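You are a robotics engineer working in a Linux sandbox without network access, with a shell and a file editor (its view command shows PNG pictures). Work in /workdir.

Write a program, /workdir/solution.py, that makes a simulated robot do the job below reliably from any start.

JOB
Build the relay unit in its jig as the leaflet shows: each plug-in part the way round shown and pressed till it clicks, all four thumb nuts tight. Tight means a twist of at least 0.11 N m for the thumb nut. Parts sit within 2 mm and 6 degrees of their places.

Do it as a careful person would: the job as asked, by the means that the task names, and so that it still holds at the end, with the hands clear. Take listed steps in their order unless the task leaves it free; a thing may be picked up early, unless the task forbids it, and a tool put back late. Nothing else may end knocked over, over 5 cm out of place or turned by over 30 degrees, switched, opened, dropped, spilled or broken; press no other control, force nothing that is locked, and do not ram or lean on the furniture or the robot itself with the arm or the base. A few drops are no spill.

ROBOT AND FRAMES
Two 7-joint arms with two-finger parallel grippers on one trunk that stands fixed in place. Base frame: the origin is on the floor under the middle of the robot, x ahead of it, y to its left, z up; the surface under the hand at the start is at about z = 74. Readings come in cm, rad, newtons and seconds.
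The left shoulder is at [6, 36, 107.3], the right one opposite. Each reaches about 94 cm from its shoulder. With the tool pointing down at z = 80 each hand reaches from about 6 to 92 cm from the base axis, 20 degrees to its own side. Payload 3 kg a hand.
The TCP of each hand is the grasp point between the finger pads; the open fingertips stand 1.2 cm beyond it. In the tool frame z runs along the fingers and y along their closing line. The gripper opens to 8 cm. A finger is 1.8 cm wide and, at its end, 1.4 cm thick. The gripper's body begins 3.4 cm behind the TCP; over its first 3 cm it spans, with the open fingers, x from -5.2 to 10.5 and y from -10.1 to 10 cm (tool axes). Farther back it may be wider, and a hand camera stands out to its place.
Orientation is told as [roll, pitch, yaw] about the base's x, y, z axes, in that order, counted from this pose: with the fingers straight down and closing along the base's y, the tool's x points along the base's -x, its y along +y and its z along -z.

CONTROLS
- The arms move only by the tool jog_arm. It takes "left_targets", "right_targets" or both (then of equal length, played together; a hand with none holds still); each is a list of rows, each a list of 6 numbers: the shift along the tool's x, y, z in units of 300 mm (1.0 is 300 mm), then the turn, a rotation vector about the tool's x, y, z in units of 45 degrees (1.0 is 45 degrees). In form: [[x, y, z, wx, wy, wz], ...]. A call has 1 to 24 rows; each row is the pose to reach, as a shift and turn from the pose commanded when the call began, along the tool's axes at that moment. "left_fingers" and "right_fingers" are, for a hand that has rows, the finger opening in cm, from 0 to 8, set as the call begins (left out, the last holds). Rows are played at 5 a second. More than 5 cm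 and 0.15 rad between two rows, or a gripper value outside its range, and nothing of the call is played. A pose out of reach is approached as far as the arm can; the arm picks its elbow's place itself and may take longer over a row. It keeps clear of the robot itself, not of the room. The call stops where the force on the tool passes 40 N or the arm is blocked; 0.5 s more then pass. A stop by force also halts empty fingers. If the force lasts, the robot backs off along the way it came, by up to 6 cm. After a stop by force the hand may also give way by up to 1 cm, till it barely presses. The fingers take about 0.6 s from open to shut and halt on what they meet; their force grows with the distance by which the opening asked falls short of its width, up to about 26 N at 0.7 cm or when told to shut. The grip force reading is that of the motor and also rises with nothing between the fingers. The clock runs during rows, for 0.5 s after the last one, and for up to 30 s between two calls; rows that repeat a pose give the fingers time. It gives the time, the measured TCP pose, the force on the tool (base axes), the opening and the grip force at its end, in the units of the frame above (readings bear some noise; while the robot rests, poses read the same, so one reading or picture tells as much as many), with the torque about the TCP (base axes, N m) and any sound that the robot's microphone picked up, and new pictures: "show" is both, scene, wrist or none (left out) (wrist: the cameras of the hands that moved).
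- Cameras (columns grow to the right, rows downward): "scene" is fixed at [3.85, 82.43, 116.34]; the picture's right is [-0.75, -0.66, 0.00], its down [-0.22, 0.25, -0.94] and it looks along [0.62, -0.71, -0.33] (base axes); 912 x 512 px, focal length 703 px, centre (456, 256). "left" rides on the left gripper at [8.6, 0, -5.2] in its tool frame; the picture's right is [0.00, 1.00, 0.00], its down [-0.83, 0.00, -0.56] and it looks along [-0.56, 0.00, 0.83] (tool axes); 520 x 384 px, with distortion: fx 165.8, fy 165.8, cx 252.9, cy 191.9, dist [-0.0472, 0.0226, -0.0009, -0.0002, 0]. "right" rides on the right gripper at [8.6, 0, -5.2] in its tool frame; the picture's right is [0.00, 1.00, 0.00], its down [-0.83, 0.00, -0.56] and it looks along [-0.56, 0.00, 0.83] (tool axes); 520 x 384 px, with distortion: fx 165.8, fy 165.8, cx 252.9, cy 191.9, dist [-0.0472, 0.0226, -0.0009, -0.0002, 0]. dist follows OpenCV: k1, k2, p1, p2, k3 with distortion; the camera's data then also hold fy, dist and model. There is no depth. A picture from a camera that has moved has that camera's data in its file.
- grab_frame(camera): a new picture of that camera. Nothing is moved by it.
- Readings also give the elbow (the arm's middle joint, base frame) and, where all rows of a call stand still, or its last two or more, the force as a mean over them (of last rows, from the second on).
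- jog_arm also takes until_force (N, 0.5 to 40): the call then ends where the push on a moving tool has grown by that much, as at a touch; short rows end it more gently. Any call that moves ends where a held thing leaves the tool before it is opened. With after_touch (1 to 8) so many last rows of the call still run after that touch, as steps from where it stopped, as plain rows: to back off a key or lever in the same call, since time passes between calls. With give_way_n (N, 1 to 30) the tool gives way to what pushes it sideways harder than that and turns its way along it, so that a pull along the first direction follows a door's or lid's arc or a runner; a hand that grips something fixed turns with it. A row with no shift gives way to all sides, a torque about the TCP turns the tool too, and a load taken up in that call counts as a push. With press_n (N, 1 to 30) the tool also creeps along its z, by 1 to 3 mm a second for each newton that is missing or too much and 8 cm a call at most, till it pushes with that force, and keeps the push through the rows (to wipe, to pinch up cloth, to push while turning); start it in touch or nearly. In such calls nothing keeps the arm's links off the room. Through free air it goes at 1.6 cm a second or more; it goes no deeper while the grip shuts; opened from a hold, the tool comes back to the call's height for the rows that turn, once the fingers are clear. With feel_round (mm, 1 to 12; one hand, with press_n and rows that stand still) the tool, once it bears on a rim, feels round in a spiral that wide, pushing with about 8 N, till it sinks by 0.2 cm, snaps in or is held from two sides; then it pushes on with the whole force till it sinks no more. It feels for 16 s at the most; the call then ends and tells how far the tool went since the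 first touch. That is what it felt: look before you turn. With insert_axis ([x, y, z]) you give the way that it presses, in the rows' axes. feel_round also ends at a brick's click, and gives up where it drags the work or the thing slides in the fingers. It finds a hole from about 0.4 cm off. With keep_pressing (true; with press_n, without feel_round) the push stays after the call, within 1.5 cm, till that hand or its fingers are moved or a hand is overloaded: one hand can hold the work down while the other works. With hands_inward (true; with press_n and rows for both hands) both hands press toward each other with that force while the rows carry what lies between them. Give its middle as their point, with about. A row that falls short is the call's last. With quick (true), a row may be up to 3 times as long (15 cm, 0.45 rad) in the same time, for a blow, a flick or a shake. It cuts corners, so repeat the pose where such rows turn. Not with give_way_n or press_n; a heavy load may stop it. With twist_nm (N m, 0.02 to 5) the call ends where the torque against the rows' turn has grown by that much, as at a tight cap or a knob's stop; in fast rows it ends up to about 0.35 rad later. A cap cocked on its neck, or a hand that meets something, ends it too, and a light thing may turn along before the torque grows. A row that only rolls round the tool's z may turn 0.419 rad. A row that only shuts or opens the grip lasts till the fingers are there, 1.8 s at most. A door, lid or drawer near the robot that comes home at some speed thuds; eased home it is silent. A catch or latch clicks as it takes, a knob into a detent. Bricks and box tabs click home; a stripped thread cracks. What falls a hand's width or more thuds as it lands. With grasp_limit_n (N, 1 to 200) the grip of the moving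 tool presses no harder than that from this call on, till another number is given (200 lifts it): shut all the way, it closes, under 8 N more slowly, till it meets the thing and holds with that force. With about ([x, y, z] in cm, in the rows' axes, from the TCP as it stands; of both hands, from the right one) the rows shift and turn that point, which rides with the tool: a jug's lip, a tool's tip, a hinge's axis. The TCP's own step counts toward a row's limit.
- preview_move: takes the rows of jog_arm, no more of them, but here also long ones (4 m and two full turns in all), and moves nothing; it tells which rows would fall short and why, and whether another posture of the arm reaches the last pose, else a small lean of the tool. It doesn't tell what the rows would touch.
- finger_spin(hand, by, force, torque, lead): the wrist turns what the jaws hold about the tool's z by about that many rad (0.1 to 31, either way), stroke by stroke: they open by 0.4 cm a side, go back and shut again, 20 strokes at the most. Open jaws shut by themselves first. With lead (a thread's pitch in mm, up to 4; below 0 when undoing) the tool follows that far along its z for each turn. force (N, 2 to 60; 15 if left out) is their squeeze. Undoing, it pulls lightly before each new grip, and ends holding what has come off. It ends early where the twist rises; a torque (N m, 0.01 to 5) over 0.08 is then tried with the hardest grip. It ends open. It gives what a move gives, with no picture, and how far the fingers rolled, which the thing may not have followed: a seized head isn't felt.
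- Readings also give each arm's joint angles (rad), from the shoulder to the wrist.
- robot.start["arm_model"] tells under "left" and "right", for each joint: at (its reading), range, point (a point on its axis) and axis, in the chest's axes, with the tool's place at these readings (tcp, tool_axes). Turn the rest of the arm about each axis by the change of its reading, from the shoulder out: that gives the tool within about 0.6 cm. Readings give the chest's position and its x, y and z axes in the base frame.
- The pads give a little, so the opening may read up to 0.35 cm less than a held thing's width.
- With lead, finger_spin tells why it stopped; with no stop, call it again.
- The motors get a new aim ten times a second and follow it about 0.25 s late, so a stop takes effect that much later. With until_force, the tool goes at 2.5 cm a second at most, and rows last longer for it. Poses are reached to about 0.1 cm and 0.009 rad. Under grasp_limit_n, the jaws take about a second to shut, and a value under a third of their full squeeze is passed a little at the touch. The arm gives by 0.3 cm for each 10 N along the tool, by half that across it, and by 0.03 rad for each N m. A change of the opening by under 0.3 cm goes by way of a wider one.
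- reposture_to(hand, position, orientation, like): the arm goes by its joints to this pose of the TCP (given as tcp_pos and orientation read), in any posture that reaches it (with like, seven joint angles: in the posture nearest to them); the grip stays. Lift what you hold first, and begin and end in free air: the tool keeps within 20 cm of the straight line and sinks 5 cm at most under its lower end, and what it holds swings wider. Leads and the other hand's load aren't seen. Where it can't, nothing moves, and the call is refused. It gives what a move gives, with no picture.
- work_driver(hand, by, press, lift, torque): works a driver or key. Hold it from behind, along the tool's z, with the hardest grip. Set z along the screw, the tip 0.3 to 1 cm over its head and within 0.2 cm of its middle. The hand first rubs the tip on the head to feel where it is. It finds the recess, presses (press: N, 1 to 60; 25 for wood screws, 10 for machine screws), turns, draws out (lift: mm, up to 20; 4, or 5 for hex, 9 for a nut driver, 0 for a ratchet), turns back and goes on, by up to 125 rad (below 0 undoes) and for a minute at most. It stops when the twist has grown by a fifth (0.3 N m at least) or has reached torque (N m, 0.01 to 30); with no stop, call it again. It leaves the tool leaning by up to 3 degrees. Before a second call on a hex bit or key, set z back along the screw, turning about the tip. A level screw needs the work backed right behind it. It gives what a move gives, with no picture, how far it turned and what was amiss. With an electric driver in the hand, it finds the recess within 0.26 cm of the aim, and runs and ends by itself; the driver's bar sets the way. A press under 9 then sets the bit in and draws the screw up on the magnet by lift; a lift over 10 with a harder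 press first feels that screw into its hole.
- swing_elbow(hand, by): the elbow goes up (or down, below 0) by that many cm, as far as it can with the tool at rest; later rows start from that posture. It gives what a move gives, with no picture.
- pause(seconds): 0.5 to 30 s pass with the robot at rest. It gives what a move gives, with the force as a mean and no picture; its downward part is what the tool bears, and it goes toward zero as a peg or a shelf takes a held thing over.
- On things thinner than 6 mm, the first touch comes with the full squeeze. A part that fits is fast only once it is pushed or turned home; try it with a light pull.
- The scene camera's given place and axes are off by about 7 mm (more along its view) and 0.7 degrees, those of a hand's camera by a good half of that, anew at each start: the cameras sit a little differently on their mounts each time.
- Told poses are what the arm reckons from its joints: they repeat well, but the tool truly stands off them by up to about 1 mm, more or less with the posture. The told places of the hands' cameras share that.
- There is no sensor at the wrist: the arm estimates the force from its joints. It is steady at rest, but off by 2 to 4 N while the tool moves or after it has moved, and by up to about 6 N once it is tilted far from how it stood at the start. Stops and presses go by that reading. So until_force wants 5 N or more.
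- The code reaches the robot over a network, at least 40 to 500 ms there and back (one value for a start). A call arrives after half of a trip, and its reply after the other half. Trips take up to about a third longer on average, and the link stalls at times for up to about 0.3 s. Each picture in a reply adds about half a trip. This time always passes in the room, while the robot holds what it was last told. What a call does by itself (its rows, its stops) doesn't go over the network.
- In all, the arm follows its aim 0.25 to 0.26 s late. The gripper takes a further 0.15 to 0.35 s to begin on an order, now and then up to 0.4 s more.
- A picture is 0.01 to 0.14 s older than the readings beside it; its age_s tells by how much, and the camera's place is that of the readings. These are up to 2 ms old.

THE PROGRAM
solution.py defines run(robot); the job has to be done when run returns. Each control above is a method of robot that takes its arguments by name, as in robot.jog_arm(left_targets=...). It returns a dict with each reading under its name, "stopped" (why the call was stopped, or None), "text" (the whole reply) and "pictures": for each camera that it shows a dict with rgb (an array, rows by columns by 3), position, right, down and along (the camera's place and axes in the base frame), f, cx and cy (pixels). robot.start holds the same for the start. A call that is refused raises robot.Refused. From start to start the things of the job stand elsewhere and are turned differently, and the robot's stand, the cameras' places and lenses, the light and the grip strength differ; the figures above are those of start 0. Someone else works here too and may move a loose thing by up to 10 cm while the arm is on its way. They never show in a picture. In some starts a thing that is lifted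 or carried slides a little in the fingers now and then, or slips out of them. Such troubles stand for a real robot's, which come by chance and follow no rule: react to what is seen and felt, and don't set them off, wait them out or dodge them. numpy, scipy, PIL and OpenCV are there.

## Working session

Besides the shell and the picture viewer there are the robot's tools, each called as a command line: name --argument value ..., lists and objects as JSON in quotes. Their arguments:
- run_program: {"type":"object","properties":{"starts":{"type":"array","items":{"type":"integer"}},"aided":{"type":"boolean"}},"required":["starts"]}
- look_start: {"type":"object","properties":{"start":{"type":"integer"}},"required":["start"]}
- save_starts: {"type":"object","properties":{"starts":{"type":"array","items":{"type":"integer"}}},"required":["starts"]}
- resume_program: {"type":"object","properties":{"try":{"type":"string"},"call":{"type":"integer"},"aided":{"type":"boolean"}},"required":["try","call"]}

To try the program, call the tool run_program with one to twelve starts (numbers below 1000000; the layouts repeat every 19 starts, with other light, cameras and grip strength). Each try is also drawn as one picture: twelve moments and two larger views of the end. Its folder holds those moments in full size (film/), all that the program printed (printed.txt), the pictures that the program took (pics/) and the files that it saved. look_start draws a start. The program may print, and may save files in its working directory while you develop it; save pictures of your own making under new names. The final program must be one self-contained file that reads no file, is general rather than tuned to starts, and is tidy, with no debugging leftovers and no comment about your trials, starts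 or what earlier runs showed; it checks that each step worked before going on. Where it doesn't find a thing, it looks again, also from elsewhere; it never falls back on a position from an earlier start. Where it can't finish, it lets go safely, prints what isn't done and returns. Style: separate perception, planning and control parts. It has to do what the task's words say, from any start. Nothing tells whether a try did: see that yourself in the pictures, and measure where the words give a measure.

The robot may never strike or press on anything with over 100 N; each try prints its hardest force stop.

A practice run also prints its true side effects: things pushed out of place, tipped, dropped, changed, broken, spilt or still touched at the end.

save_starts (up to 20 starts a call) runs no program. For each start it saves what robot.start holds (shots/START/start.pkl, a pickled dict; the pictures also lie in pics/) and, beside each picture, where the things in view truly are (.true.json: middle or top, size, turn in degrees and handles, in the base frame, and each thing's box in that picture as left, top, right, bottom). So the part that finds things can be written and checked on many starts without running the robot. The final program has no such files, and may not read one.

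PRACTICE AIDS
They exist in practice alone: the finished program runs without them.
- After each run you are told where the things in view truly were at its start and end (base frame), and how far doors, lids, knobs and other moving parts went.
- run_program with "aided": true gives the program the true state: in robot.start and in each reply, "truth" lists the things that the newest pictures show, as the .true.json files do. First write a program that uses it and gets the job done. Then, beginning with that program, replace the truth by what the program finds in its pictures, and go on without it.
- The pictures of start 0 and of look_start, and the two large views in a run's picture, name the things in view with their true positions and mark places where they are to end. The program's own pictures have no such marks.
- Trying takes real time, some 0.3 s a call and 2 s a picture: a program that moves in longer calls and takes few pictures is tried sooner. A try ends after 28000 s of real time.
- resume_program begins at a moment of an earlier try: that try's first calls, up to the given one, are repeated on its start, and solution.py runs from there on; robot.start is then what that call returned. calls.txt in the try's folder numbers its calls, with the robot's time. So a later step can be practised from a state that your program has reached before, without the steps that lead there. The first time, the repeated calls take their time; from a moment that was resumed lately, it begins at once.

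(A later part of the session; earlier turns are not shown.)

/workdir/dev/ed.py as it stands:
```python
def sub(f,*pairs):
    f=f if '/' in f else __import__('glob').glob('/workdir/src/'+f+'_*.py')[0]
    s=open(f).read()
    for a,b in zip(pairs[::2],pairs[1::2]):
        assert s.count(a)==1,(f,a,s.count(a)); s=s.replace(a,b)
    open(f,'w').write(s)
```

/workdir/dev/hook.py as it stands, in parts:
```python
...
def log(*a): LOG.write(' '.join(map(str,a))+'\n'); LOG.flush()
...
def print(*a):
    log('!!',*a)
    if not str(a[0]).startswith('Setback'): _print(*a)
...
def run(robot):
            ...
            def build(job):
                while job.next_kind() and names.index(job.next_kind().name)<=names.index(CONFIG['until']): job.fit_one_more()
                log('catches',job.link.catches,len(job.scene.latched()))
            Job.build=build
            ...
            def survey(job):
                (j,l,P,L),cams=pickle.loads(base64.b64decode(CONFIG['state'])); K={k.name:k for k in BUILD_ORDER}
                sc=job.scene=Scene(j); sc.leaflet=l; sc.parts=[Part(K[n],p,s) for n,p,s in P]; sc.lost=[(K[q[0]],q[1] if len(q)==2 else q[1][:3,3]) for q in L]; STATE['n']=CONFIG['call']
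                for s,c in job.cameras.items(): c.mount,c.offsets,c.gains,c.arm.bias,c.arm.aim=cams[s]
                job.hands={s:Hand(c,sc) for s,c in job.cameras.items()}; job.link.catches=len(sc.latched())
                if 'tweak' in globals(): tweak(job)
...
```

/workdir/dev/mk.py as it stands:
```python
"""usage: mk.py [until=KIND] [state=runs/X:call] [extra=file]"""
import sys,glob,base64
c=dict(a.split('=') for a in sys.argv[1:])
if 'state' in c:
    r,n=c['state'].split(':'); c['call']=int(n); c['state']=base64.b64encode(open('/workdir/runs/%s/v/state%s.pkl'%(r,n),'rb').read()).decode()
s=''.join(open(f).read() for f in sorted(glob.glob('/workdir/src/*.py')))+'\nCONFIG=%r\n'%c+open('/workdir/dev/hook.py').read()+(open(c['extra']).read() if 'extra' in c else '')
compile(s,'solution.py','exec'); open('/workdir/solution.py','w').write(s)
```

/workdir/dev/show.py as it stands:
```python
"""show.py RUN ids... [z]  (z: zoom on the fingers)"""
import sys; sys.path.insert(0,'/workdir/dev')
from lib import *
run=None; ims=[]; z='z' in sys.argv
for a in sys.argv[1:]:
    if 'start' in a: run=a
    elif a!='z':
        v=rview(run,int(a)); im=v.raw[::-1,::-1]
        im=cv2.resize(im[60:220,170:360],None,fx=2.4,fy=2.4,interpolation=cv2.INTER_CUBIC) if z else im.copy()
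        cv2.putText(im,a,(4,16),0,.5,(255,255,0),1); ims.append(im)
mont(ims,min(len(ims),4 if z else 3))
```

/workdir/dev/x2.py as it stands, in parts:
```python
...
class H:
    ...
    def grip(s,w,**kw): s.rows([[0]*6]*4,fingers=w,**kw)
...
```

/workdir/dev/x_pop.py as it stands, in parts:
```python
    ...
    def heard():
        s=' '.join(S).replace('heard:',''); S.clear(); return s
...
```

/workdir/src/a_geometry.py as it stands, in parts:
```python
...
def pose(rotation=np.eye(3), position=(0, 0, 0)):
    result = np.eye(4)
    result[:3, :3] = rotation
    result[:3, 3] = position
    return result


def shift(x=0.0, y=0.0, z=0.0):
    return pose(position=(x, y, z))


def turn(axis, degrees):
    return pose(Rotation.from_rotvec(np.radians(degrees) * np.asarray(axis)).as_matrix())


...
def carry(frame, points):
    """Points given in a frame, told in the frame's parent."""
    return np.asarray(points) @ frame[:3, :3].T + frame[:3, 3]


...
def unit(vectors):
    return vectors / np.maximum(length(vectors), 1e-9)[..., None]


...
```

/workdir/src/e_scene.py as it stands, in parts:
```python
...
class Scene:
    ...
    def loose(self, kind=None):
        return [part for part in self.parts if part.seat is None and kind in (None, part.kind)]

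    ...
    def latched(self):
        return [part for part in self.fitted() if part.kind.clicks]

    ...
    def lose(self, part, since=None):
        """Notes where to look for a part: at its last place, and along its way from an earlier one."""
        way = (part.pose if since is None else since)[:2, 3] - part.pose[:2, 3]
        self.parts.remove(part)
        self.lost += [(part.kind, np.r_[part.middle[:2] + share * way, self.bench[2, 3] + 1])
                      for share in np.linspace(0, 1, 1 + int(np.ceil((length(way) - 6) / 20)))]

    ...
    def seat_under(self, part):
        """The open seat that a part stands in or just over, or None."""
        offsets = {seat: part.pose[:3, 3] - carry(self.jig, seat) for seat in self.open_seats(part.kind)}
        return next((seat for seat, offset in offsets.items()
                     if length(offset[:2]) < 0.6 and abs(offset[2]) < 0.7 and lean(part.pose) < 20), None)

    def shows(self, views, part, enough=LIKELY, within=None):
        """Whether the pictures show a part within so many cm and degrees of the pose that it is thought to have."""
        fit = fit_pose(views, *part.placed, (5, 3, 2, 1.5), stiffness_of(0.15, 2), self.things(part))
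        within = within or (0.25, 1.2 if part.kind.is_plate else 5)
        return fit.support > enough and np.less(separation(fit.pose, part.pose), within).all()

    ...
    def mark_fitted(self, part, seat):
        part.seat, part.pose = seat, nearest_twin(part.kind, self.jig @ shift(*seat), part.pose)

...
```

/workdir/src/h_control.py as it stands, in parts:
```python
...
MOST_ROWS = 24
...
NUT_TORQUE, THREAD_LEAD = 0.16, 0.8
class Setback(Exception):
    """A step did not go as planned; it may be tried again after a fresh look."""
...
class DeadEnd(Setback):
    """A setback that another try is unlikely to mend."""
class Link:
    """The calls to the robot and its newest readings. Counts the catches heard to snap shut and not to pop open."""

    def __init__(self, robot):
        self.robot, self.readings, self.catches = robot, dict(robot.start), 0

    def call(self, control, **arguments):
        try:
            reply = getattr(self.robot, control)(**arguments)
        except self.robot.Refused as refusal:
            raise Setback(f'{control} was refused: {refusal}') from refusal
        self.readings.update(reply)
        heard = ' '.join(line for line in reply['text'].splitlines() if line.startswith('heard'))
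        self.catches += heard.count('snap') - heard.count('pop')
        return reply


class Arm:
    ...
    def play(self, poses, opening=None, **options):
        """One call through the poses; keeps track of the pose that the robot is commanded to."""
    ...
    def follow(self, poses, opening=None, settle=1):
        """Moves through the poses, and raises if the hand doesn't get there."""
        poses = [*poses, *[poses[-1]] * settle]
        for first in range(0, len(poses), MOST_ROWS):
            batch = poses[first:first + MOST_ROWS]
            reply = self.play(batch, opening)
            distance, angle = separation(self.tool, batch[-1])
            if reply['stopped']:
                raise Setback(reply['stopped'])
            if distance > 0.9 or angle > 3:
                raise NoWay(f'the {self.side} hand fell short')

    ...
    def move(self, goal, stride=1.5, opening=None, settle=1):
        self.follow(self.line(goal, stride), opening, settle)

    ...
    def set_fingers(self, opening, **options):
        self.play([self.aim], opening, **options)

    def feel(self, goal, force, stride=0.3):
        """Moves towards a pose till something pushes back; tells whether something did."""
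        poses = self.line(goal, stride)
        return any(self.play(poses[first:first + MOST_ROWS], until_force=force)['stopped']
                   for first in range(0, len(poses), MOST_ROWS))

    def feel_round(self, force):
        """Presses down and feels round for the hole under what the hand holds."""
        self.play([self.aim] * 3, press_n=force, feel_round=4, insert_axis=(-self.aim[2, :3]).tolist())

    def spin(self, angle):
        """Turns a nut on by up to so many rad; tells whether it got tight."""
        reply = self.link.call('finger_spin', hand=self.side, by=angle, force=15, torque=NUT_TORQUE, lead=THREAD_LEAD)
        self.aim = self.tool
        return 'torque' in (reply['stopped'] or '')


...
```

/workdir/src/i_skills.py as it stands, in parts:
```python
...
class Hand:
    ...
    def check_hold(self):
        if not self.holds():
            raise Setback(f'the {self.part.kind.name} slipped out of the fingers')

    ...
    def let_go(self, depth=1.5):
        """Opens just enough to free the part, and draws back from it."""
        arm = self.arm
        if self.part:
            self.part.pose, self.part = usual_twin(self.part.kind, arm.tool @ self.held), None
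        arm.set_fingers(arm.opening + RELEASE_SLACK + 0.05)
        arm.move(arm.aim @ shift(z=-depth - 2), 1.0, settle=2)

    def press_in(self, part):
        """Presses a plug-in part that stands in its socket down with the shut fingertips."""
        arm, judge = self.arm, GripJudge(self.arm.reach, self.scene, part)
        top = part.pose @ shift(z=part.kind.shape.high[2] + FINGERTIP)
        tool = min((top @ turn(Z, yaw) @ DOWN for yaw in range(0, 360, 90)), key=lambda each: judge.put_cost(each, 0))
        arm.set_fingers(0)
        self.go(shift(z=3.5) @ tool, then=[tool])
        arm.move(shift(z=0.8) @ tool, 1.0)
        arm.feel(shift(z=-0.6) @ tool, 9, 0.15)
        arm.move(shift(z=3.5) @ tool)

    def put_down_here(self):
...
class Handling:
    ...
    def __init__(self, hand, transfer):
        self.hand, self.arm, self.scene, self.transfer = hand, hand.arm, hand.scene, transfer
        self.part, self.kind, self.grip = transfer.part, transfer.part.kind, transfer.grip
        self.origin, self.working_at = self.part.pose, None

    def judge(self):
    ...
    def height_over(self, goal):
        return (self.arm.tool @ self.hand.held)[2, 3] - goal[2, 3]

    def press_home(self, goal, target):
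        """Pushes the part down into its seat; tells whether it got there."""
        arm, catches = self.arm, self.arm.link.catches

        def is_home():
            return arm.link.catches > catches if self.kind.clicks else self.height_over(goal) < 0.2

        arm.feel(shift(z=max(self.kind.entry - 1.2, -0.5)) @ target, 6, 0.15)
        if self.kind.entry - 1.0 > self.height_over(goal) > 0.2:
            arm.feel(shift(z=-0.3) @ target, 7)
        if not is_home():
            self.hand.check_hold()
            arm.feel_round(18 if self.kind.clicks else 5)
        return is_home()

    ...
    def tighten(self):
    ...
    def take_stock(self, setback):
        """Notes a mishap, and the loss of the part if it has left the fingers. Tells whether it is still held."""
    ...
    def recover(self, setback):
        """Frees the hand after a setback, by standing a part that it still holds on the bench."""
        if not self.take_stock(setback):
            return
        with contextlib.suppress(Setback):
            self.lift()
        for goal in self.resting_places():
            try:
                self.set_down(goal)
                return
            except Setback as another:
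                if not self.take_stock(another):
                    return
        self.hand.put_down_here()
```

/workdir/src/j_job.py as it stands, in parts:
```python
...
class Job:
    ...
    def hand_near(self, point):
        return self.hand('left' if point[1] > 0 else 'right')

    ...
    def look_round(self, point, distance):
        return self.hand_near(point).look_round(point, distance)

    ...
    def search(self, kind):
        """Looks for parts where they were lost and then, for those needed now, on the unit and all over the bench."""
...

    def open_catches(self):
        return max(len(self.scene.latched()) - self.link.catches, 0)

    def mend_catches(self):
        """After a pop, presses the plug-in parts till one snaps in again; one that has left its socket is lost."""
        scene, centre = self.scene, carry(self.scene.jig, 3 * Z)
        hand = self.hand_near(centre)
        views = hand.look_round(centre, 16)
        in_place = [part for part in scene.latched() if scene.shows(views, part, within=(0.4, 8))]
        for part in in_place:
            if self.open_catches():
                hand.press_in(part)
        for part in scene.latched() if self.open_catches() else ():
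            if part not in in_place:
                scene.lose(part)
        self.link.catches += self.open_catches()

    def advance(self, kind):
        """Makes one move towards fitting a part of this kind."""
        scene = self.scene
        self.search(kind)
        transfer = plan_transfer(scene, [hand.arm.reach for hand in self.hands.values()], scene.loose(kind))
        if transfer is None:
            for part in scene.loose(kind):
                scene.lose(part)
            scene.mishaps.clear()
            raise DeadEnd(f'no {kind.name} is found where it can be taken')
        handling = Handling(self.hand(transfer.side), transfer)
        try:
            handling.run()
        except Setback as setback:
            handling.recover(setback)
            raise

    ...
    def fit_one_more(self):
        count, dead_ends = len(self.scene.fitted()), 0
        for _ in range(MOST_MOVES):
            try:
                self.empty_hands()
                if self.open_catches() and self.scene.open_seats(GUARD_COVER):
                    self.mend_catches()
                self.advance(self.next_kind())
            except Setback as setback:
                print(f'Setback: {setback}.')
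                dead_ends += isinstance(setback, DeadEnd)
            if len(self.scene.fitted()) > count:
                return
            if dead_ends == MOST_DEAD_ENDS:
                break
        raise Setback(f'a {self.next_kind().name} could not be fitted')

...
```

```bash
cd /workdir; grep -E "SEATED|snap|pop|!!|catches|PLAN|END|Error|until_force': 9|discover|confirm|home" runs/026*/log.txt | sed -E 's/stopped in row.*touch//; s/F \[.*Mz//' | cut -c1-170
```

```text
!! Setback: the left hand fell short.
  SEATED False relay [0, 1, 2] s0.86 [-0.06 -0.1   0.38  3.08 -0.35  0.3 ]
  SEATED True relay [0, 1, 2] s0.50 [-0.01  0.01 -0.09  0.12  2.85 -0.58]
  SEATED False relay [0, 1, 2] s0.42 [-0.06  0.03 -0.04 -0.33 -1.68 -0.32]
  SEATED False relay [0, 1, 2] s0.81 [-0.   -0.06  0.4   3.49 -1.25 -0.28]
   #185 t359 jog_ar r 10 {'until_force': 9} [63.45, -10.49, 80.11]  0.03 w 0.0 34.7   
  discover [3, 4, 5] [('relay', [63.3, -4.5, 78.6], 4), ('relay', [63.2, -1.4, 78.5], 0), ('relay', [54.4, 9.3, 74.9], 80)] missing []
  confirm v [6, 7, 8] q1.01 s1.01 [-0.04 -0.03 -0.01 -0.31  0.75  0.64] [63.28 -4.43 78.54] lean 4 mark 1.23
  confirm v [9, 10, 11] q1.00 s1.00 [ 0.01  0.12  0.07  4.05 -0.14  0.16] [63.26 -1.46 78.55] lean 4 mark 1.31
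  confirm v [12, 13, 14] q0.97 s0.97 [ -0.03   0.03  -0.03   4.78  -0.04 174.58] [54.41  9.24 74.97] lean 77 mark 1.52
  PLAN right relay [63.26 -1.46 78.55] lean 4 -> (-4.5, 3.1) cost 1.4 depth 1.50 w 2.86 tilts [4, 0] 1s
  confirm v [15, 16, 17, 18] q1.00 s1.00 [ 0.04  0.02  0.    0.32 -0.52 -0.21] [63.27 -1.48 78.56] lean 5 mark 1.13
  home False at [ 0.03  0.04 -0.1  -0.09  2.04 -1.18]
  home False at [-0.08  0.04 -0.14  0.05  0.88 -1.67]
  home False at [-0.24 -0.06 -0.18 -0.63 -0.84  2.69]
   #291 t560 jog_ar r 24  [41.19, -0.12, 78.67]  -0.14 w 2.89 45.0  pop 
!! Setback: the relay does not go into its seat.
  PLAN left relay [63.24 -1.46 78.46] lean 0 -> (-4.5, 3.1) cost 1.5 depth 1.50 w 2.86 tilts [0, 0] 1s
  confirm v [31, 32] q0.32 s0.32 [ -1.19  -0.96   2.35   1.77 137.14  -0.53] [62.26 -1.28 78.22] lean 137 mark 0.00
  confirm v [33, 34, 35, 36] q0.31 s0.43 [ -1.72  -0.04   0.58   1.32 100.87  -2.89] [63.13 -1.19 77.26] lean 101 mark 0.00
!! Setback: the relay is no longer where it was.
  discover [37, 38, 39] [] missing ['relay']
  discover [40, 41, 42] [] missing ['relay']
  discover [43, 44, 45] [] missing ['relay']
  discover [46, 47, 48] [] missing ['relay']
  discover [49, 50, 51] [] missing ['relay']
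  discover [52, 53, 54] [('relay', [41.0, -3.5, 77.4], 0)] missing []
  confirm v [55, 56, 57] q0.95 s1.05 [-0.06  0.28  0.28  2.8   1.61 -0.59] [41.25 -3.5  77.65] lean 3 mark 1.29
  PLAN right relay [63.28 -4.43 78.54] lean 4 -> (-1.5, 3.1) cost 1.0 depth 1.50 w 1.25 tilts [4, 0] 0s
  confirm v [58, 59] q0.17 s0.17 [ -0.61  -1.25   0.67 -28.33 -95.72 -19.16] [62.81 -2.53 77.48] lean 97 mark 0.00
!! Setback: the relay is no longer where it was.
  discover [60, 61, 62] [] missing ['relay']
  discover [63, 64, 65] [] missing ['relay']
  discover [66, 67, 68] [] missing ['relay']
  discover [69, 70, 71] [] missing ['relay']
  discover [72, 73, 74] [('relay', [63.0, -2.1, 75.5], 99)] missing []
  confirm v [75, 76, 77] q-0.22 s0.00 [0. 0. 0. 0. 0. 0.] [63.05 -2.06 75.53] lean 99 mark 0.00
  discover [78, 79, 80] [] missing ['relay']
  discover [81, 82, 83, 84, 85, 86, 87] [] missing ['relay']
  discover [88, 89, 90, 91, 92, 93, 94] [('relay', [41.6, -0.6, 75.6], 180)] missing []
  confirm v [95, 96, 97] q0.51 s0.51 [-0.04 -0.08 -0.02  0.   -0.   -1.38] [41.5  -0.61 75.62] lean 180 mark 0.00
  PLAN left relay [41.25 -3.5  77.65] lean 3 -> (-1.5, 3.1) cost 1.3 depth 1.50 w 1.25 tilts [3, 0] 0s
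  confirm v [98, 99] q0.89 s0.98 [-0.14 -0.07 -0.01  0.9   1.86  0.5 ] [41.17 -3.4  77.63] lean 5 mark 1.11
  home False at [ 0.14 -0.15 -0.6   1.5   1.85  0.14]
  home False at [-0.04 -0.19 -0.56  1.25  1.71  0.14]
  home False at [ 0.12 -0.14 -0.56  0.93  2.02  0.12]
!! Setback: the relay does not go into its seat.
  PLAN right relay [35.37 -9.1  75.6 ] lean 0 -> (-1.5, 3.1) cost 1.5 depth 1.50 w 1.25 tilts [0, 0] 1s
  confirm v [107, 108] q0.89 s0.99 [-0.04 -0.12  0.89 -8.67  1.    0.16] [35.39 -9.2  76.47] lean 9 mark 1.22
!! Setback: stopped in row 13 (right hand): the force on the tool passed its limit at 78 N (the readings are from after the stop); the commanded pose is now the measured 
  PLAN left relay [35.43 -9.   75.6 ] lean 0 -> (-1.5, 3.1) cost 1.4 depth 1.50 w 1.25 tilts [0, 0] 0s
  confirm v [110, 111] q0.48 s0.48 [ 0.07 -0.93  0.19  2.83 -1.01  4.55] [36.44 -8.95 75.79] lean 3 mark 0.30
  confirm v [112, 113, 114, 115] q0.30 s0.30 [   0.21   -1.67    0.22   13.65  -13.78 -176.51] [36.88 -9.02 75.78] lean 13 mark 0.04
!! Setback: the relay is no longer where it was.
  discover [116, 117, 118] [('relay', [36.3, -9.1, 77.4], 0)] missing []
  confirm v [119, 120, 121] q0.95 s1.05 [ 0.    0.01  0.05  0.   -0.    0.86] [36.33 -9.05 77.42] lean 0 mark 1.24
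  PLAN left relay [36.33 -9.05 77.42] lean 0 -> (-1.5, 3.1) cost 1.5 depth 1.50 w 1.25 tilts [0, 0] 0s
  confirm v [122, 123] q0.83 s0.92 [ 0.04  0.03 -0.1   0.02  0.01 -0.81] [36.31 -9.01 77.32] lean 0 mark 1.16
  home False at [ 0.32  0.25 -0.23 -0.33  0.26  3.48]
  home False at [ 0.13  0.36 -0.5  -0.37  0.5  -1.13]
  home False at [-0.4  -0.11 -0.38 -0.08  0.1  -1.36]
!! Setback: the relay does not go into its seat.
  PLAN right relay [35.31 -9.07 75.6 ] lean 0 -> (-4.5, 3.1) cost 1.7 depth 1.50 w 1.25 tilts [0, 0] 1s
  confirm v [131, 132] q0.83 s0.92 [-0.11 -0.31  0.84 -8.92  4.06  0.38] [35.31 -9.16 76.41] lean 10 mark 1.38
  home False at [-0.31 -0.09  0.63  0.21  0.27 -0.27]
  home False at [-0.14 -0.82 -0.37  1.54  1.8   1.02]
  home False at [-0.1  -0.9  -0.44  0.78  2.67  0.15]
!! Setback: the relay does not go into its seat.
  PLAN left relay [35.4  -8.98 75.6 ] lean 0 -> (-4.5, 3.1) cost 1.8 depth 1.50 w 1.25 tilts [0, 0] 1s
  confirm v [140, 141] q0.88 s0.97 [-0.    0.09  0.45  0.03  0.    0.61] [35.49 -8.98 76.04] lean 0 mark 1.03
  home False at [ 0.42 -0.32  0.22  6.09  2.46 -0.54]
  home False at [ 0.43 -0.31 -0.02  0.87 -1.77  2.64]
  home False at [-0.53  0.    0.5   0.22  0.79 -2.06]
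!! Setback: the relay does not go into its seat.
  PLAN right relay [35.47 -9.11 75.6 ] lean 0 -> (-1.5, 3.1) cost 4.3 depth 1.50 w 2.86 tilts [0, 0] 5s
  confirm v [149, 150] q0.80 s0.88 [ 0.12 -0.17  0.86 -9.99 -0.72  0.6 ] [35.57 -9.02 76.43] lean 10 mark 0.77
!! Setback: stopped in row 5 (right hand): the held thing left the tool; the commanded pose is now the measured one.
  discover [151, 152, 153] [('relay', [35.4, -10.1, 76.5], 7)] missing []
  confirm v [154, 155, 156] q0.95 s1.05 [ 0.   -0.11  0.06 -2.02 -0.01  0.34] [ 35.36 -10.11  76.6 ] lean 9 mark 1.50
  PLAN right relay [ 35.36 -10.11  76.6 ] lean 9 -> (-1.5, 3.1) cost 5.6 depth 1.50 w 1.25 tilts [9, 0] 5s
  confirm v [157, 158, 159, 160] q0.84 s0.92 [ 0.01  0.02  0.01  0.8  -0.15 -0.26] [ 35.37 -10.1   76.61] lean 8 mark 1.13
  home False at [-0.21 -0.28  0.64  0.03  0.25 -4.23]
  home False at [ 0.34  0.06  0.7   0.39  0.7  -2.92]
  home False at [ 0.34  0.24  0.77  0.48  0.81 -2.71]
!! dev: time cap
END real 1504
```

```bash
cd /workdir && sed -n 1,62p runs/026*/log.txt | grep -v -E "SEATED|confirm|discover" | sed -E 's/stopped in row.*touch[^)]*//; s/; the commanded.*one//' | cut -c1-165 | awk 'NR<=14 || NR>=30'; python3 dev/show.py 026_start31 0 1 2
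```

```text
   #169 t333 jog_ar l 24  [40.41, 59.02, 103.37] F [0.3, -0.1, -0.9] Mz -0.12 w 1.69 0.1   
!! Setback: the left hand fell short.
   #171 t335 jog_ar l 7  [38.05, 57.96, 102.07] F [-1.2, -0.5, -0.6] Mz -0.12 w 1.69 0.1   
   #173 t340 jog_ar r 22 {'right_fingers': 8.0} [61.33, -6.58, 86.15] F [-0.6, 1.8, -0.1] Mz 0.05 w 8.01 0.1   
   #176 t344 jog_ar r 15 {'right_fingers': 8.0} [63.78, -4.02, 85.28] F [1.0, 2.2, -1.3] Mz 0.13 w 8.01 0.1   
   #179 t348 jog_ar r 17 {'right_fingers': 8.0} [59.91, -5.04, 86.22] F [-0.5, 3.0, -0.6] Mz 0.01 w 8.01 0.1   
   #181 t350 jog_ar r 1 {'right_fingers': 0.0} [59.91, -5.03, 86.22] F [-0.7, 2.9, -0.2] Mz -0.01 w 0.0 34.8   
   #183 t355 jog_ar r 21  [63.48, -10.54, 84.27] F [-0.9, 1.6, -0.4] Mz 0.13 w 0.0 35.0   
   #184 t357 jog_ar r 4  [63.44, -10.52, 81.59] F [0.8, 0.8, 0.4] Mz 0.07 w 0.0 34.6   
   #185 t359 jog_ar r 10 {'until_force': 9} [63.45, -10.49, 80.11] F [-0.4, 2.0, -0.7] Mz 0.03 w 0.0 34.7   
   #186 t361 jog_ar r 4  [63.43, -10.54, 84.29] F [-0.5, 1.1, -0.2] Mz 0.01 w 0.0 34.2   
== relay after call 186, t 361 real 161
   #188 t364 jog_ar r 11 {'right_fingers': 8.0} [62.96, -1.25, 86.67] F [-0.2, 0.7, -1.2] Mz 0.01 w 8.01 0.0   
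   #191 t368 jog_ar r 15 {'right_fingers': 8.0} [64.19, -1.1, 86.66] F [0.9, 1.3, -1.2] Mz 0.02 w 8.01 0.0   
   #229 t434 jog_ar l 24  [37.95, 58.0, 102.04] F [-0.1, -2.2, -1.5] Mz -0.03 w 8.01 0.0   
   #230 t435 jog_ar l 1  [38.04, 58.02, 102.02] F [-0.3, -0.9, 0.0] Mz -0.06 w 8.01 0.0   
   #232 t441 jog_ar r 24 {'right_fingers': 4.26} [62.93, 5.52, 86.01] F [0.0, 0.6, -0.6] Mz -0.1 w 4.29 0.0   
   #235 t443 jog_ar r 7 {'right_fingers': 4.26} [56.9, 1.53, 85.65] F [-0.6, 0.9, 0.7] Mz -0.06 w 4.29 0.0   
   #238 t445 jog_ar r 9 {'right_fingers': 4.26} [68.9, 1.51, 86.55] F [-0.7, 0.7, -0.5] Mz -0.06 w 4.29 0.0   
   #241 t448 jog_ar r 7 {'right_fingers': 4.26} [62.95, -1.44, 83.04] F [-0.4, 0.2, 0.1] Mz -0.01 w 4.29 0.0   
   #243 t450 jog_ar r 2 {'right_fingers': 4.26} [63.07, -1.47, 81.76] F [-0.7, 0.2, -0.7] Mz 0.08 w 4.29 0.1   
   #244 t452 jog_ar r 8 {'until_force': 8} [63.16, -1.51, 79.58] F [-0.2, 2.3, 0.3] Mz 0.04 w 4.29 0.2   
   #245 t454 jog_ar r 1 {'right_fingers': 0.0} [63.17, -1.51, 79.6] F [0.1, 2.4, 0.6] Mz 0.0 w 2.81 45.2   
   #246 t456 jog_ar r 7  [63.12, -1.49, 84.66] F [-0.4, 0.7, -3.7] Mz -0.22 w 2.81 45.4   
   #248 t458 jog_ar r 7  [63.49, -1.52, 82.25] F [0.8, 2.5, -2.7] Mz 0.02 w 2.81 45.0   
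  inhand v19 s0.50 [-0.    0.01 -0.01 -0.11 -0.02  0.08] origin moved [-0.    0.01 -0.01]
  seat [0. 0. 0. 0. 0. 0.]
   #250 t460 jog_ar r 5  [63.47, -1.58, 79.94] F [0.1, 2.2, -3.1] Mz -0.11 w 2.81 44.9   
  inhand v20 s0.91 [0.   0.   0.01 0.   0.   0.01] origin moved [0.   0.   0.01]
  seat [0. 0. 0. 0. 0. 0.]
   #252 t462 jog_ar r 3  [63.43, -1.49, 79.83] F [0.8, 1.7, -1.3] Mz -0.08 w 2.81 44.7   
   #253 t464 jog_ar r 8 {'until_force': 6} [63.39, -1.46, 79.35] F [-0.9, 1.2, 0.0] Mz -0.18 w 2.81 45.1 stopped in row 8 (right hand): the force on the tool changed
   #254 t476 jog_ar r 3 {'press_n': 18, 'feel_round': 4} [63.49, -1.67, 79.05] F [-0.4, 1.7, -0.7] Mz -0.06 w 2.81 45.3 
  home False at [ 0.03  0.04 -0.1  -0.09  2.04 -1.18]
   #255 t478 jog_ar r 7  [63.5, -1.65, 82.25] F [-1.1, 1.2, -3.4] Mz -0.12 w 2.81 45.4   
  inhand v21 s0.48 [ 0.    0.01  0.    0.01 -0.07  0.01] origin moved [-0.    0.01  0.  ]
  seat [0. 0. 0. 0. 0. 0.]
   #257 t480 jog_ar r 5  [63.5, -1.53, 80.01] F [-2.5, 2.7, -2.3] Mz -0.08 w 2.81 44.9   
```

View /tmp/a.png

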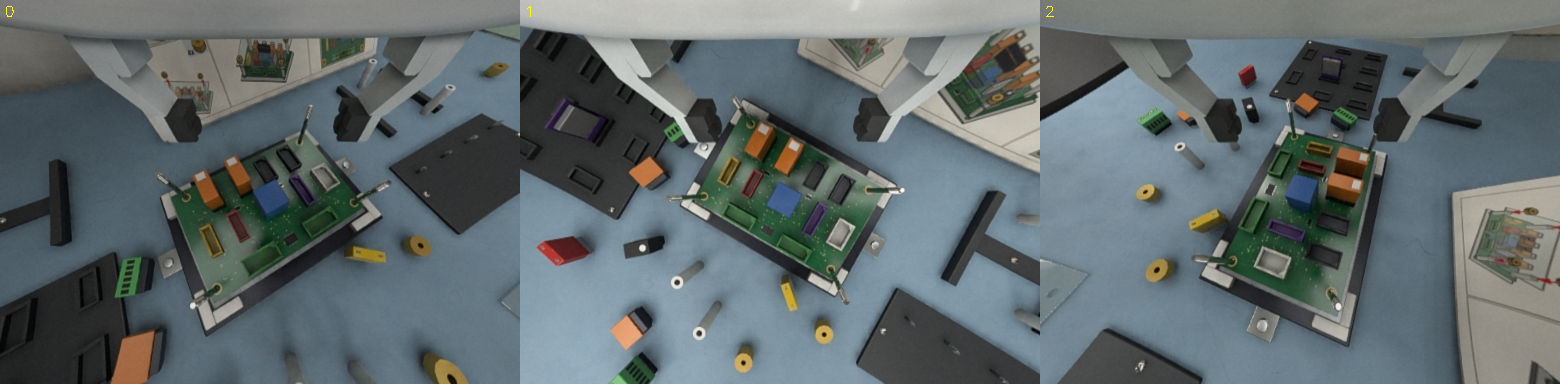

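```bash
cd /workdir; cat runs/0{15,16,18,19,20}_*/log.txt | grep "^!! Setback" | sed -E 's/row [0-9]+//; s/(relay|thumb nut|spacer|terminal plug|red fuse|yellow fuse|logic card|power converter|left|right)/X/' | cut -c1-90 | sort | uniq -c | sort -rn; cat runs/0{15,16,18,19,20}_*/log.txt | grep -o -E "home (True|False)|nut on (True|False)" | sort | uniq -c
```

```text
    157 !! Setback: test drop.
     72 !! Setback: the X hand finds no free way.
     69 !! Setback: the X lies otherwise than it seemed.
     44 !! Setback: the X is no longer where it was.
     27 !! Setback: the fingers did not close squarely on the X.
     24 !! Setback: the X does not meet the thread.
     12 !! Setback: stopped in  (X hand): the held thing left the tool; the commanded pose is now 
      9 !! Setback: no X is found where it can be taken.
      4 !! Setback: the fingers met something beside the X.
      4 !! Setback: the X hand fell short: stopped in  (right hand): the held thing left the tool;
      4 !! Setback: the X hand fell short.
      4 !! Setback: no main board is found where it can be taken.
      3 !! Setback: the X slipped out of the fingers.
      3 !! Setback: the X hand fell short: stopped in  (left hand): the held thing left the tool; 
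      3 !! Setback: the X hand fell short: out of reach.
      2 !! Setback: the main board slipped out of the fingers.
      2 !! Setback: the main board is no longer where it was.
      1 !! Setback: the X has slid too far in the fingers.
      1 !! Setback: the X hand fell short: stopped in  (right hand): the arm was blocked (arm near
      1 !! Setback: stopped in  (X hand): the force on the tool passed its limit at 51 N (the read
      1 !! Setback: stopped in  (X hand): the force on the tool passed its limit at 48 N (the read
      2 home False
    556 home True
      1 nut on False
    119 nut on True
```

```bash
cd /workdir && python3 - <<'E'
import sys; sys.path.insert(0,'dev')
from ed import sub
sub('h','''    """The calls to the robot and its newest readings. Counts the catches heard to snap shut and not to pop open."""

    def __init__(self, robot):
        self.robot, self.readings, self.catches = robot, dict(robot.start), 0
''','''    """The calls to the robot, its newest readings, and how often it heard a catch snap shut or pop open."""

    def __init__(self, robot):
        self.robot, self.readings, self.snaps, self.pops = robot, dict(robot.start), 0, 0
''',
"        self.catches += heard.count('snap') - heard.count('pop')\n","        self.snaps, self.pops = self.snaps + heard.count('snap'), self.pops + heard.count('pop')\n",
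"                raise Setback(reply['stopped'])\n","                raise (DeadEnd if 'force' in reply['stopped'] else Setback)(reply['stopped'].split(';')[0])\n")
sub('i',"""        arm, catches = self.arm, self.arm.link.catches

        def is_home():
            return arm.link.catches > catches if self.kind.clicks else self.height_over(goal) < 0.2

        arm.feel(shift(z=max(self.kind.entry - 1.2, -0.5)) @ target, 6, 0.15)
        if self.kind.entry - 1.0 > self.height_over(goal) > 0.2:
            arm.feel(shift(z=-0.3) @ target, 7)
        if not is_home():
            self.hand.check_hold()
            arm.feel_round(18 if self.kind.clicks else 5)
""","""        def is_home():
            return self.has_clicked() if self.kind.clicks else self.height_over(goal) < 0.2

        self.arm.feel(shift(z=max(self.kind.entry - 1.2, -0.5)) @ target, 6, 0.15)
        if self.kind.entry - 1.0 > self.height_over(goal) > 0.2:
            self.arm.feel(shift(z=-0.3) @ target, 7)
        if not is_home():
            self.hand.check_hold()
            self.arm.feel_round(18 if self.kind.clicks else 5)
""",
"""    def press_home(self, goal, target):
""","""    def has_clicked(self):
        return self.kind.clicks and self.arm.link.snaps > self.snaps_before

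    def press_home(self, goal, target):
""",
"        self.origin, self.working_at = self.part.pose, None\n","        self.origin, self.working_at, self.snaps_before = self.part.pose, None, hand.arm.link.snaps\n",
"""        if not self.take_stock(setback):
            return
        with contextlib""","""        if not self.take_stock(setback):
            return
        if self.has_clicked():
            self.hand.let_go(self.grip.depth)
            return
        with contextlib""",
'''        """Presses a plug-in part that stands in its socket down with the shut fingertips."""''','''        """Presses a plug-in part down in its socket with the shut fingertips; tells whether they felt it."""''',
"""        arm.feel(shift(z=-0.6) @ tool, 9, 0.15)
        arm.move(shift(z=3.5) @ tool)
""","""        is_there = arm.feel(shift(z=-0.7) @ tool, 9, 0.15)
        arm.move(shift(z=3.5) @ tool)
        return is_there
""")
s=open('src/j_job.py').read(); a=s.index("    def open_catches(self):"); b=s.index("    def advance(self, kind):")
s=s[:a]+'''    def open_catches(self):
        """How many more plug-in parts count as fitted than are latched, going by the sounds."""
        return len(self.scene.latched()) - self.link.snaps + self.link.pops

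    def mend_catches(self):
        """After a pop, presses the plug-in parts till one snaps in again; one that has left its socket is lost."""
        scene, centre = self.scene, carry(self.scene.jig, 3 * Z)
        hand = self.hand_near(centre)
        views = hand.look_round(centre, 16)
        astray = [part for part in scene.latched() if self.open_catches() > 0
                  and not (scene.shows(views, part, within=(0.4, 8)) and hand.press_in(part))]
        for part in astray if self.open_catches() > 0 else ():
            scene.lose(part)
        self.link.pops -= max(self.open_catches(), 0)

    def reclaim_latched(self, kind):
        """Counts a part in its socket as fitted if a snap is unaccounted for: lifting it would lift the unit."""
        for part in self.scene.loose(kind) if kind.clicks and self.open_catches() < 0 else ():
            seat = self.scene.seat_under(part)
            if seat:
                self.scene.mark_fitted(part, seat)
                return True
        return False

'''+s[b:]
open('src/j_job.py','w').write(s)
sub('j',"        self.search(kind)\n        transfer","        self.search(kind)\n        if self.reclaim_latched(kind):\n            return\n        transfer",
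"if self.open_catches() and self.scene","if self.open_catches() > 0 and self.scene")
sub('dev/hook.py',"log('catches',job.link.catches,","log('catches',job.link.snaps,job.link.pops,","job.link.catches=len","job.link.snaps=len")
E
cat dev/x_torque.py | head -30; grep -h "finger" runs/020_start38/log.txt | grep finger_\\\|" finger " | head -12 | cut -c1-230
```

```text
_spin0=Arm.spin; NUTS=[0]
def _spin(arm,angle):
    r=_spin0(arm,angle)
    if r:
        NUTS[0]+=1
        if NUTS[0]<=3:
            arm.set_fingers(0,grasp_limit_n=200); base=arm.aim; M=[]
            for a in (0,0,-.3,-.6,-.9,-1.2,-1.6,-2,-2.5,-3,-4,-5,-7,-10,-15,-22,-30,-38):
                q=arm.play([base@turn(Z,a)]*2); M.append((round(np.degrees(step_between(base,arm.tool)[5]),1),q[arm.side+'_moment'][2]))
            log('  UNDO',M); arm.set_fingers(2.8); arm.move(base)
            _spin0(arm,6)
        else:
            for t in (.16,.2,.25,.3,.4,.5):
                q=arm.link.call('finger_spin',hand=arm.side,by=1.5,force=15,torque=t,lead=THREAD_LEAD); arm.aim=arm.tool
                log('  MORE',t,q['stopped'],q.get('fingers rolled'),q.get('heard'))
    return r
Arm.spin=_spin
   #474 t878 finger r 0 {'by': 18, 'force': 15, 'torque': 0.16, 'lead': 0.8} [65.71, -3.84, 82.28] F [-0.5, -1.7, -1.0] Mz 0.1 w 3.03 0.0   17.994
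   #475 t940 finger r 0 {'by': 18, 'force': 15, 'torque': 0.16, 'lead': 0.8} [65.68, -3.84, 82.09] F [-0.1, -0.4, -1.2] Mz 0.11 w 2.92 0.1   15.882
   #476 t976 finger r 0 {'by': 18, 'force': 15, 'torque': 0.16, 'lead': 0.8} [65.69, -3.89, 82.09] F [-0.3, -0.7, -0.2] Mz 0.14 w 2.96 0.0 the twist at the wrist rose to the torque asked for  4.468
   #498 t1015 finger r 0 {'by': 6, 'force': 15, 'torque': 0.16, 'lead': 0.8} [65.67, -3.91, 82.02] F [0.5, -0.9, -1.4] Mz 0.03 w 3.03 0.0 the twist at the wrist rose to the torque asked for  0.838
   #522 t1117 finger l 0 {'by': 18, 'force': 15, 'torque': 0.16, 'lead': 0.8} [74.81, 11.07, 82.32] F [0.3, -1.0, -1.4] Mz -0.17 w 3.03 0.0   17.994
   #523 t1178 finger l 0 {'by': 18, 'force': 15, 'torque': 0.16, 'lead': 0.8} [74.83, 11.07, 82.19] F [-0.4, -1.3, -1.7] Mz 0.16 w 2.92 0.1   15.882
   #524 t1214 finger l 0 {'by': 18, 'force': 15, 'torque': 0.16, 'lead': 0.8} [74.85, 11.13, 82.18] F [0.3, 0.8, -0.1] Mz 0.02 w 2.98 0.1 the twist at the wrist rose to the torque asked for  4.468
   #546 t1255 finger l 0 {'by': 6, 'force': 15, 'torque': 0.16, 'lead': 0.8} [74.82, 11.13, 82.13] F [0.5, -0.8, -1.3] Mz 0.06 w 3.06 0.0 the twist at the wrist rose to the torque asked for  0.838
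   #567 t1349 finger l 0 {'by': 18, 'force': 15, 'torque': 0.16, 'lead': 0.8} [65.59, 11.73, 82.41] F [-0.6, -1.1, -1.1] Mz -0.11 w 2.92 0.1   17.994
   #568 t1410 finger l 0 {'by': 18, 'force': 15, 'torque': 0.16, 'lead': 0.8} [65.59, 11.78, 82.35] F [1.4, -0.7, -0.3] Mz -0.01 w 2.92 0.0   16.057
   #569 t1446 finger l 0 {'by': 18, 'force': 15, 'torque': 0.16, 'lead': 0.8} [65.66, 11.75, 82.39] F [1.2, -1.8, -2.0] Mz 0.15 w 2.92 0.0 the twist at the wrist rose to the torque asked for  4.224
   #591 t1513 finger l 0 {'by': 6, 'force': 15, 'torque': 0.16, 'lead': 0.8} [65.58, 11.86, 82.47] F [0.5, -0.6, -0.4] Mz 0.1 w 2.99 0.1   6.004
```

```bash
cd /workdir && grep -c "^!! Setback" runs/020_start38/log.txt; sed -n 475,476p runs/020_start38/calls.txt; cat > solution.py <<'E'
import numpy as np
def run(robot):
    f=open('log.txt','w')
    def log(*a): print(*a,file=f,flush=True)
    def roll(a,n,**k): return robot.jog_arm(right_targets=[[0,0,0,0,0,a*(i+1)/n/(np.pi/4)] for i in range(n)],**k)
    def fing(w): return roll(0,1,right_fingers=w,grasp_limit_n=200)
    yaw=lambda r:-r['right_orientation'][2]; mz=lambda r:r['right_moment'][2]
    r=robot.finger_spin(hand='right',by=18,force=15,torque=.16,lead=.8); log(r['stopped'],r.get('fingers rolled'),r['right_tcp_pos'])
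    log([(t['name'],t['yaw']) for t in robot.grab_frame(camera='right')['truth'] if 'nut' in t['name']])
    for a,n in ((.12,12),(.6,6)):
        out=[]
        for t in (.02,.03,.05,.08):
            a0=fing(3.0); r=roll(a,n,twist_nm=t); d=yaw(r)-yaw(a0); out.append((t,round(d,3),bool(r['stopped']))); roll(-d,6)
        log('free',a,out)
    for t in (.05,.08,.11,.14,.17,.2,.2,.25,.25,.3,.3,.4,.4,.5,.6):
        a0=fing(0); r=roll(.24,24,twist_nm=t); d=yaw(r)-yaw(a0); p=robot.pause(seconds=1); o=fing(3.0)
        log(t,'turned %.3f'%d,bool(r['stopped']),'Mz',mz(a0),mz(r),mz(p),mz(o),'grip',a0['right_finger_force'],r.get('heard'),[(q['yaw']) for q in o['truth'] if 'nut' in q['name']]); roll(-d,3)
E
```

```text
0
475 939.7 s finger_spin
476 975.6 s finger_spin
```

resume_program --try "020_start38" --call 475 --aided true

```text
start 38: the program ran to its end; ended at 1165 s after 101 calls; force stops 0; side effects: none; picture: runs/027_start38/film.png
truly, at the start (base frame, cm): main board middle [71.7, 46.1, 75.9], turned -9.0 degrees; long spacer middle [58.1, -6.8, 76.0], turned -133.0 degrees; long spacer middle [59.1, -1.9, 76.0], turned 0.0 degrees; long spacer middle [53.2, -7.8, 76.0], turned 153.0 degrees; long spacer middle [81.6, 4.4, 76.0], turned -126.0 degrees; guard cover middle [74.4, -41.0, 75.0], turned -154.0 degrees; plug-in relay middle [62.0, 21.9, 76.0], turned 102.0 degrees; plug-in relay middle [54.3, 4.6, 75.5], turned -113.0 degrees; plug-in relay middle [76.8, 32.2, 74.6], turned -31.0 degrees; plug-in relay middle [84.2, -7.7, 75.5], turned -31.0 degrees; red fuse middle [41.2, 24.9, 75.3], turned 19.0 degrees; yellow fuse middle [76.8, 17.0, 75.3], turned 147.0 degrees; logic card middle [65.8, 27.6, 76.2], turned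 -90.0 degrees; power converter middle [56.6, 16.7, 75.3], turned 7.0 degrees; terminal plug middle [50.5, 29.4, 75.2], turned -126.0 degrees; terminal plug middle [58.6, 9.3, 75.2], turned -12.0 degrees
truly, at the end (base frame, cm): main board middle [70.3, 3.9, 77.5], turned -90.0 degrees; long spacer middle [65.7, 11.8, 78.2], turned 72.0 degrees; long spacer middle [74.9, 11.0, 78.2], turned 101.0 degrees; long spacer middle [65.7, -3.9, 78.2], turned 35.0 degrees; long spacer middle [74.9, -3.2, 78.2], turned 176.0 degrees; guard cover middle [70.3, 4.0, 81.2], turned -90.0 degrees; plug-in relay middle [73.4, 8.4, 78.0], turned -90.0 degrees; plug-in relay middle [73.4, 5.4, 78.0], turned -90.0 degrees; plug-in relay middle [73.4, -0.6, 78.0], turned -90.0 degrees; plug-in relay middle [73.4, 2.4, 78.0], turned -90.0 degrees; red fuse middle [69.5, 7.6, 77.8], turned 90.0 degrees; yellow fuse middle [69.5, 10.3, 77.8], turned 90.0 degrees; logic card middle [69.5, 0.3, 78.2], turned -90.0 degrees; power converter middle [69.5, -2.6, 77.8], turned -90.0 degrees; terminal plug middle [65.9, 7.1, 77.7], turned -90.0 degrees; terminal plug middle [65.9, 0.7, 77.7], turned -91.0 degrees
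```

```bash
cd /workdir; cat runs/027*/log.txt
```

```text
the twist at the wrist rose to the torque asked for 4.224 [65.71, -3.89, 82.02]
[]
free 0.12 [(0.02, 0.108, True), (0.03, 0.117, False), (0.05, 0.119, False), (0.08, 0.106, True)]
free 0.6 [(0.02, 0.014, True), (0.03, 0.136, True), (0.05, 0.5, True), (0.08, 0.6, True)]
0.05 turned 0.002 True Mz 0.06 0.0 -0.06 -0.03 grip 36.1 None []
0.08 turned 0.004 True Mz 0.08 0.03 0.03 0.03 grip 36.0 None []
0.11 turned 0.004 True Mz 0.07 0.08 0.08 0.11 grip 36.3 None []
0.14 turned 0.003 True Mz 0.15 0.18 0.2 0.26 grip 35.7 None []
0.17 turned 0.032 True Mz 0.24 0.16 0.14 0.13 grip 36.1 None []
0.2 turned 0.023 True Mz 0.03 0.11 0.13 0.14 grip 36.1 None []
0.2 turned 0.026 True Mz 0.06 0.12 0.07 0.07 grip 36.1 None []
0.25 turned 0.049 True Mz -0.02 0.04 -0.03 0.0 grip 35.8 None []
0.25 turned 0.108 True Mz -0.01 0.07 0.09 0.06 grip 36.4 None []
0.3 turned 0.124 True Mz -0.08 0.08 0.16 0.1 grip 36.4 None []
0.3 turned 0.132 True Mz 0.01 0.16 0.16 0.14 grip 36.1 None []
0.4 turned 0.225 False Mz -0.09 0.23 0.05 -0.05 grip 36.2 None []
0.4 turned 0.237 False Mz -0.06 0.1 0.1 0.03 grip 36.1 None []
0.5 turned 0.232 False Mz 0.0 0.34 0.14 0.08 grip 35.8 None []
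0.6 turned 0.228 False Mz -0.01 0.24 0.2 0.11 grip 35.8 None []
```

```bash
cd /workdir; for d in runs/0{16,18,19,20}_*; do grep -h "fingers': 0.0}" $d/log.txt | grep -o " w 1\.[89][0-9]* [0-9.]*" | awk '{print int($3)}' | sort -n | sed -n '1p;$p' | tr '\n' '-'; echo -n ' '; done; echo; python3 - <<'E'
import sys; sys.path.insert(0,'dev')
from ed import sub
sub('h',"NUT_TORQUE, THREAD_LEAD = 0.16, 0.8","SPIN_TORQUE, PROOF_TORQUES, THREAD_LEAD = 0.16, (0.22, 0.14), 0.8",
'''        """Turns a nut on by up to so many rad; tells whether it got tight."""
        reply = self.link.call('finger_spin', hand=self.side, by=angle, force=15, torque=NUT_TORQUE, lead=THREAD_LEAD)
        self.aim = self.tool
        return 'torque' in (reply['stopped'] or '')
''','''        """Turns a nut on by up to so many rad; tells whether it came to a stop."""
        reply = self.link.call('finger_spin', hand=self.side, by=angle, force=22, torque=SPIN_TORQUE, lead=THREAD_LEAD)
        self.aim = self.tool
        return 'torque' in (reply['stopped'] or '')

    def twist(self, torque):
        """Turns a nut slowly on with the hardest grip, and lets go; tells whether it withstood so many N m."""
        start, opening = self.aim, self.opening
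        self.set_fingers(0)
        reply = self.play([start @ turn(Z, 0.6 * (k + 1)) for k in range(MOST_ROWS)], twist_nm=torque)
        self.set_fingers(opening)
        self.move(start)
        return any(word in (reply['stopped'] or '') for word in ('twist', 'torque'))
''',
"""    def set_fingers(self, opening, **options):
        self.play([self.aim], opening, **options)""","""    def set_fingers(self, opening):
        self.play([self.aim], opening)""")
sub('i','''    def tighten(self):
        self.hand.part = None
        try:
            is_tight = any(self.arm.spin(18) for _ in range(4))
        finally:
            self.hand.let_go(self.grip.depth)
        if not is_tight:
            raise DeadEnd('the thumb nut did not get tight')
''','''    def tighten(self):
        """Spins the nut down its stud, and then proves with a slow twist that it is tight."""
        arm, facing, self.hand.part = self.arm, self.arm.aim[:3, :3], None
        try:
            for spins in range(1, 6):
                if arm.spin(18) or spins >= 3:
                    arm.move(pose(facing, arm.aim[:3, 3]))
                    if any(map(arm.twist, PROOF_TORQUES)):
                        return
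        finally:
            self.hand.let_go(self.grip.depth)
        raise DeadEnd('the thumb nut did not get tight')
''')
E
python3 dev/mk.py cap=4200; cat dev/bad.sh
```

```text
 35-36- 30-31-      21-22- 42-42- 23-24- 35-36- 26-27-  23-24- 23-24- 43-44- 34-35-  24-25- 34-35-  28-29- 33-34- 44-45-  35-36- 25-26- 26-27- 35-35- 34-35- 41-41- 
#!/bin/bash
# bad.sh RUNPREFIX [maxlines] : moves that had a setback other than a test drop
for d in /workdir/runs/$1*; do r=$(basename $d); echo "-- $r $(grep -c DROP $d/log.txt) drops"; python3 /workdir/dev/brief.py $r | sed -e 's/ DROP.*test drop\./ DROP/' -e 's/ !relay unit is built.//' | grep -E '!|F|NONE|D- D- D- D-|(board|cover).*DROP' | cut -c1-170 | head -${2:-14}; done
```

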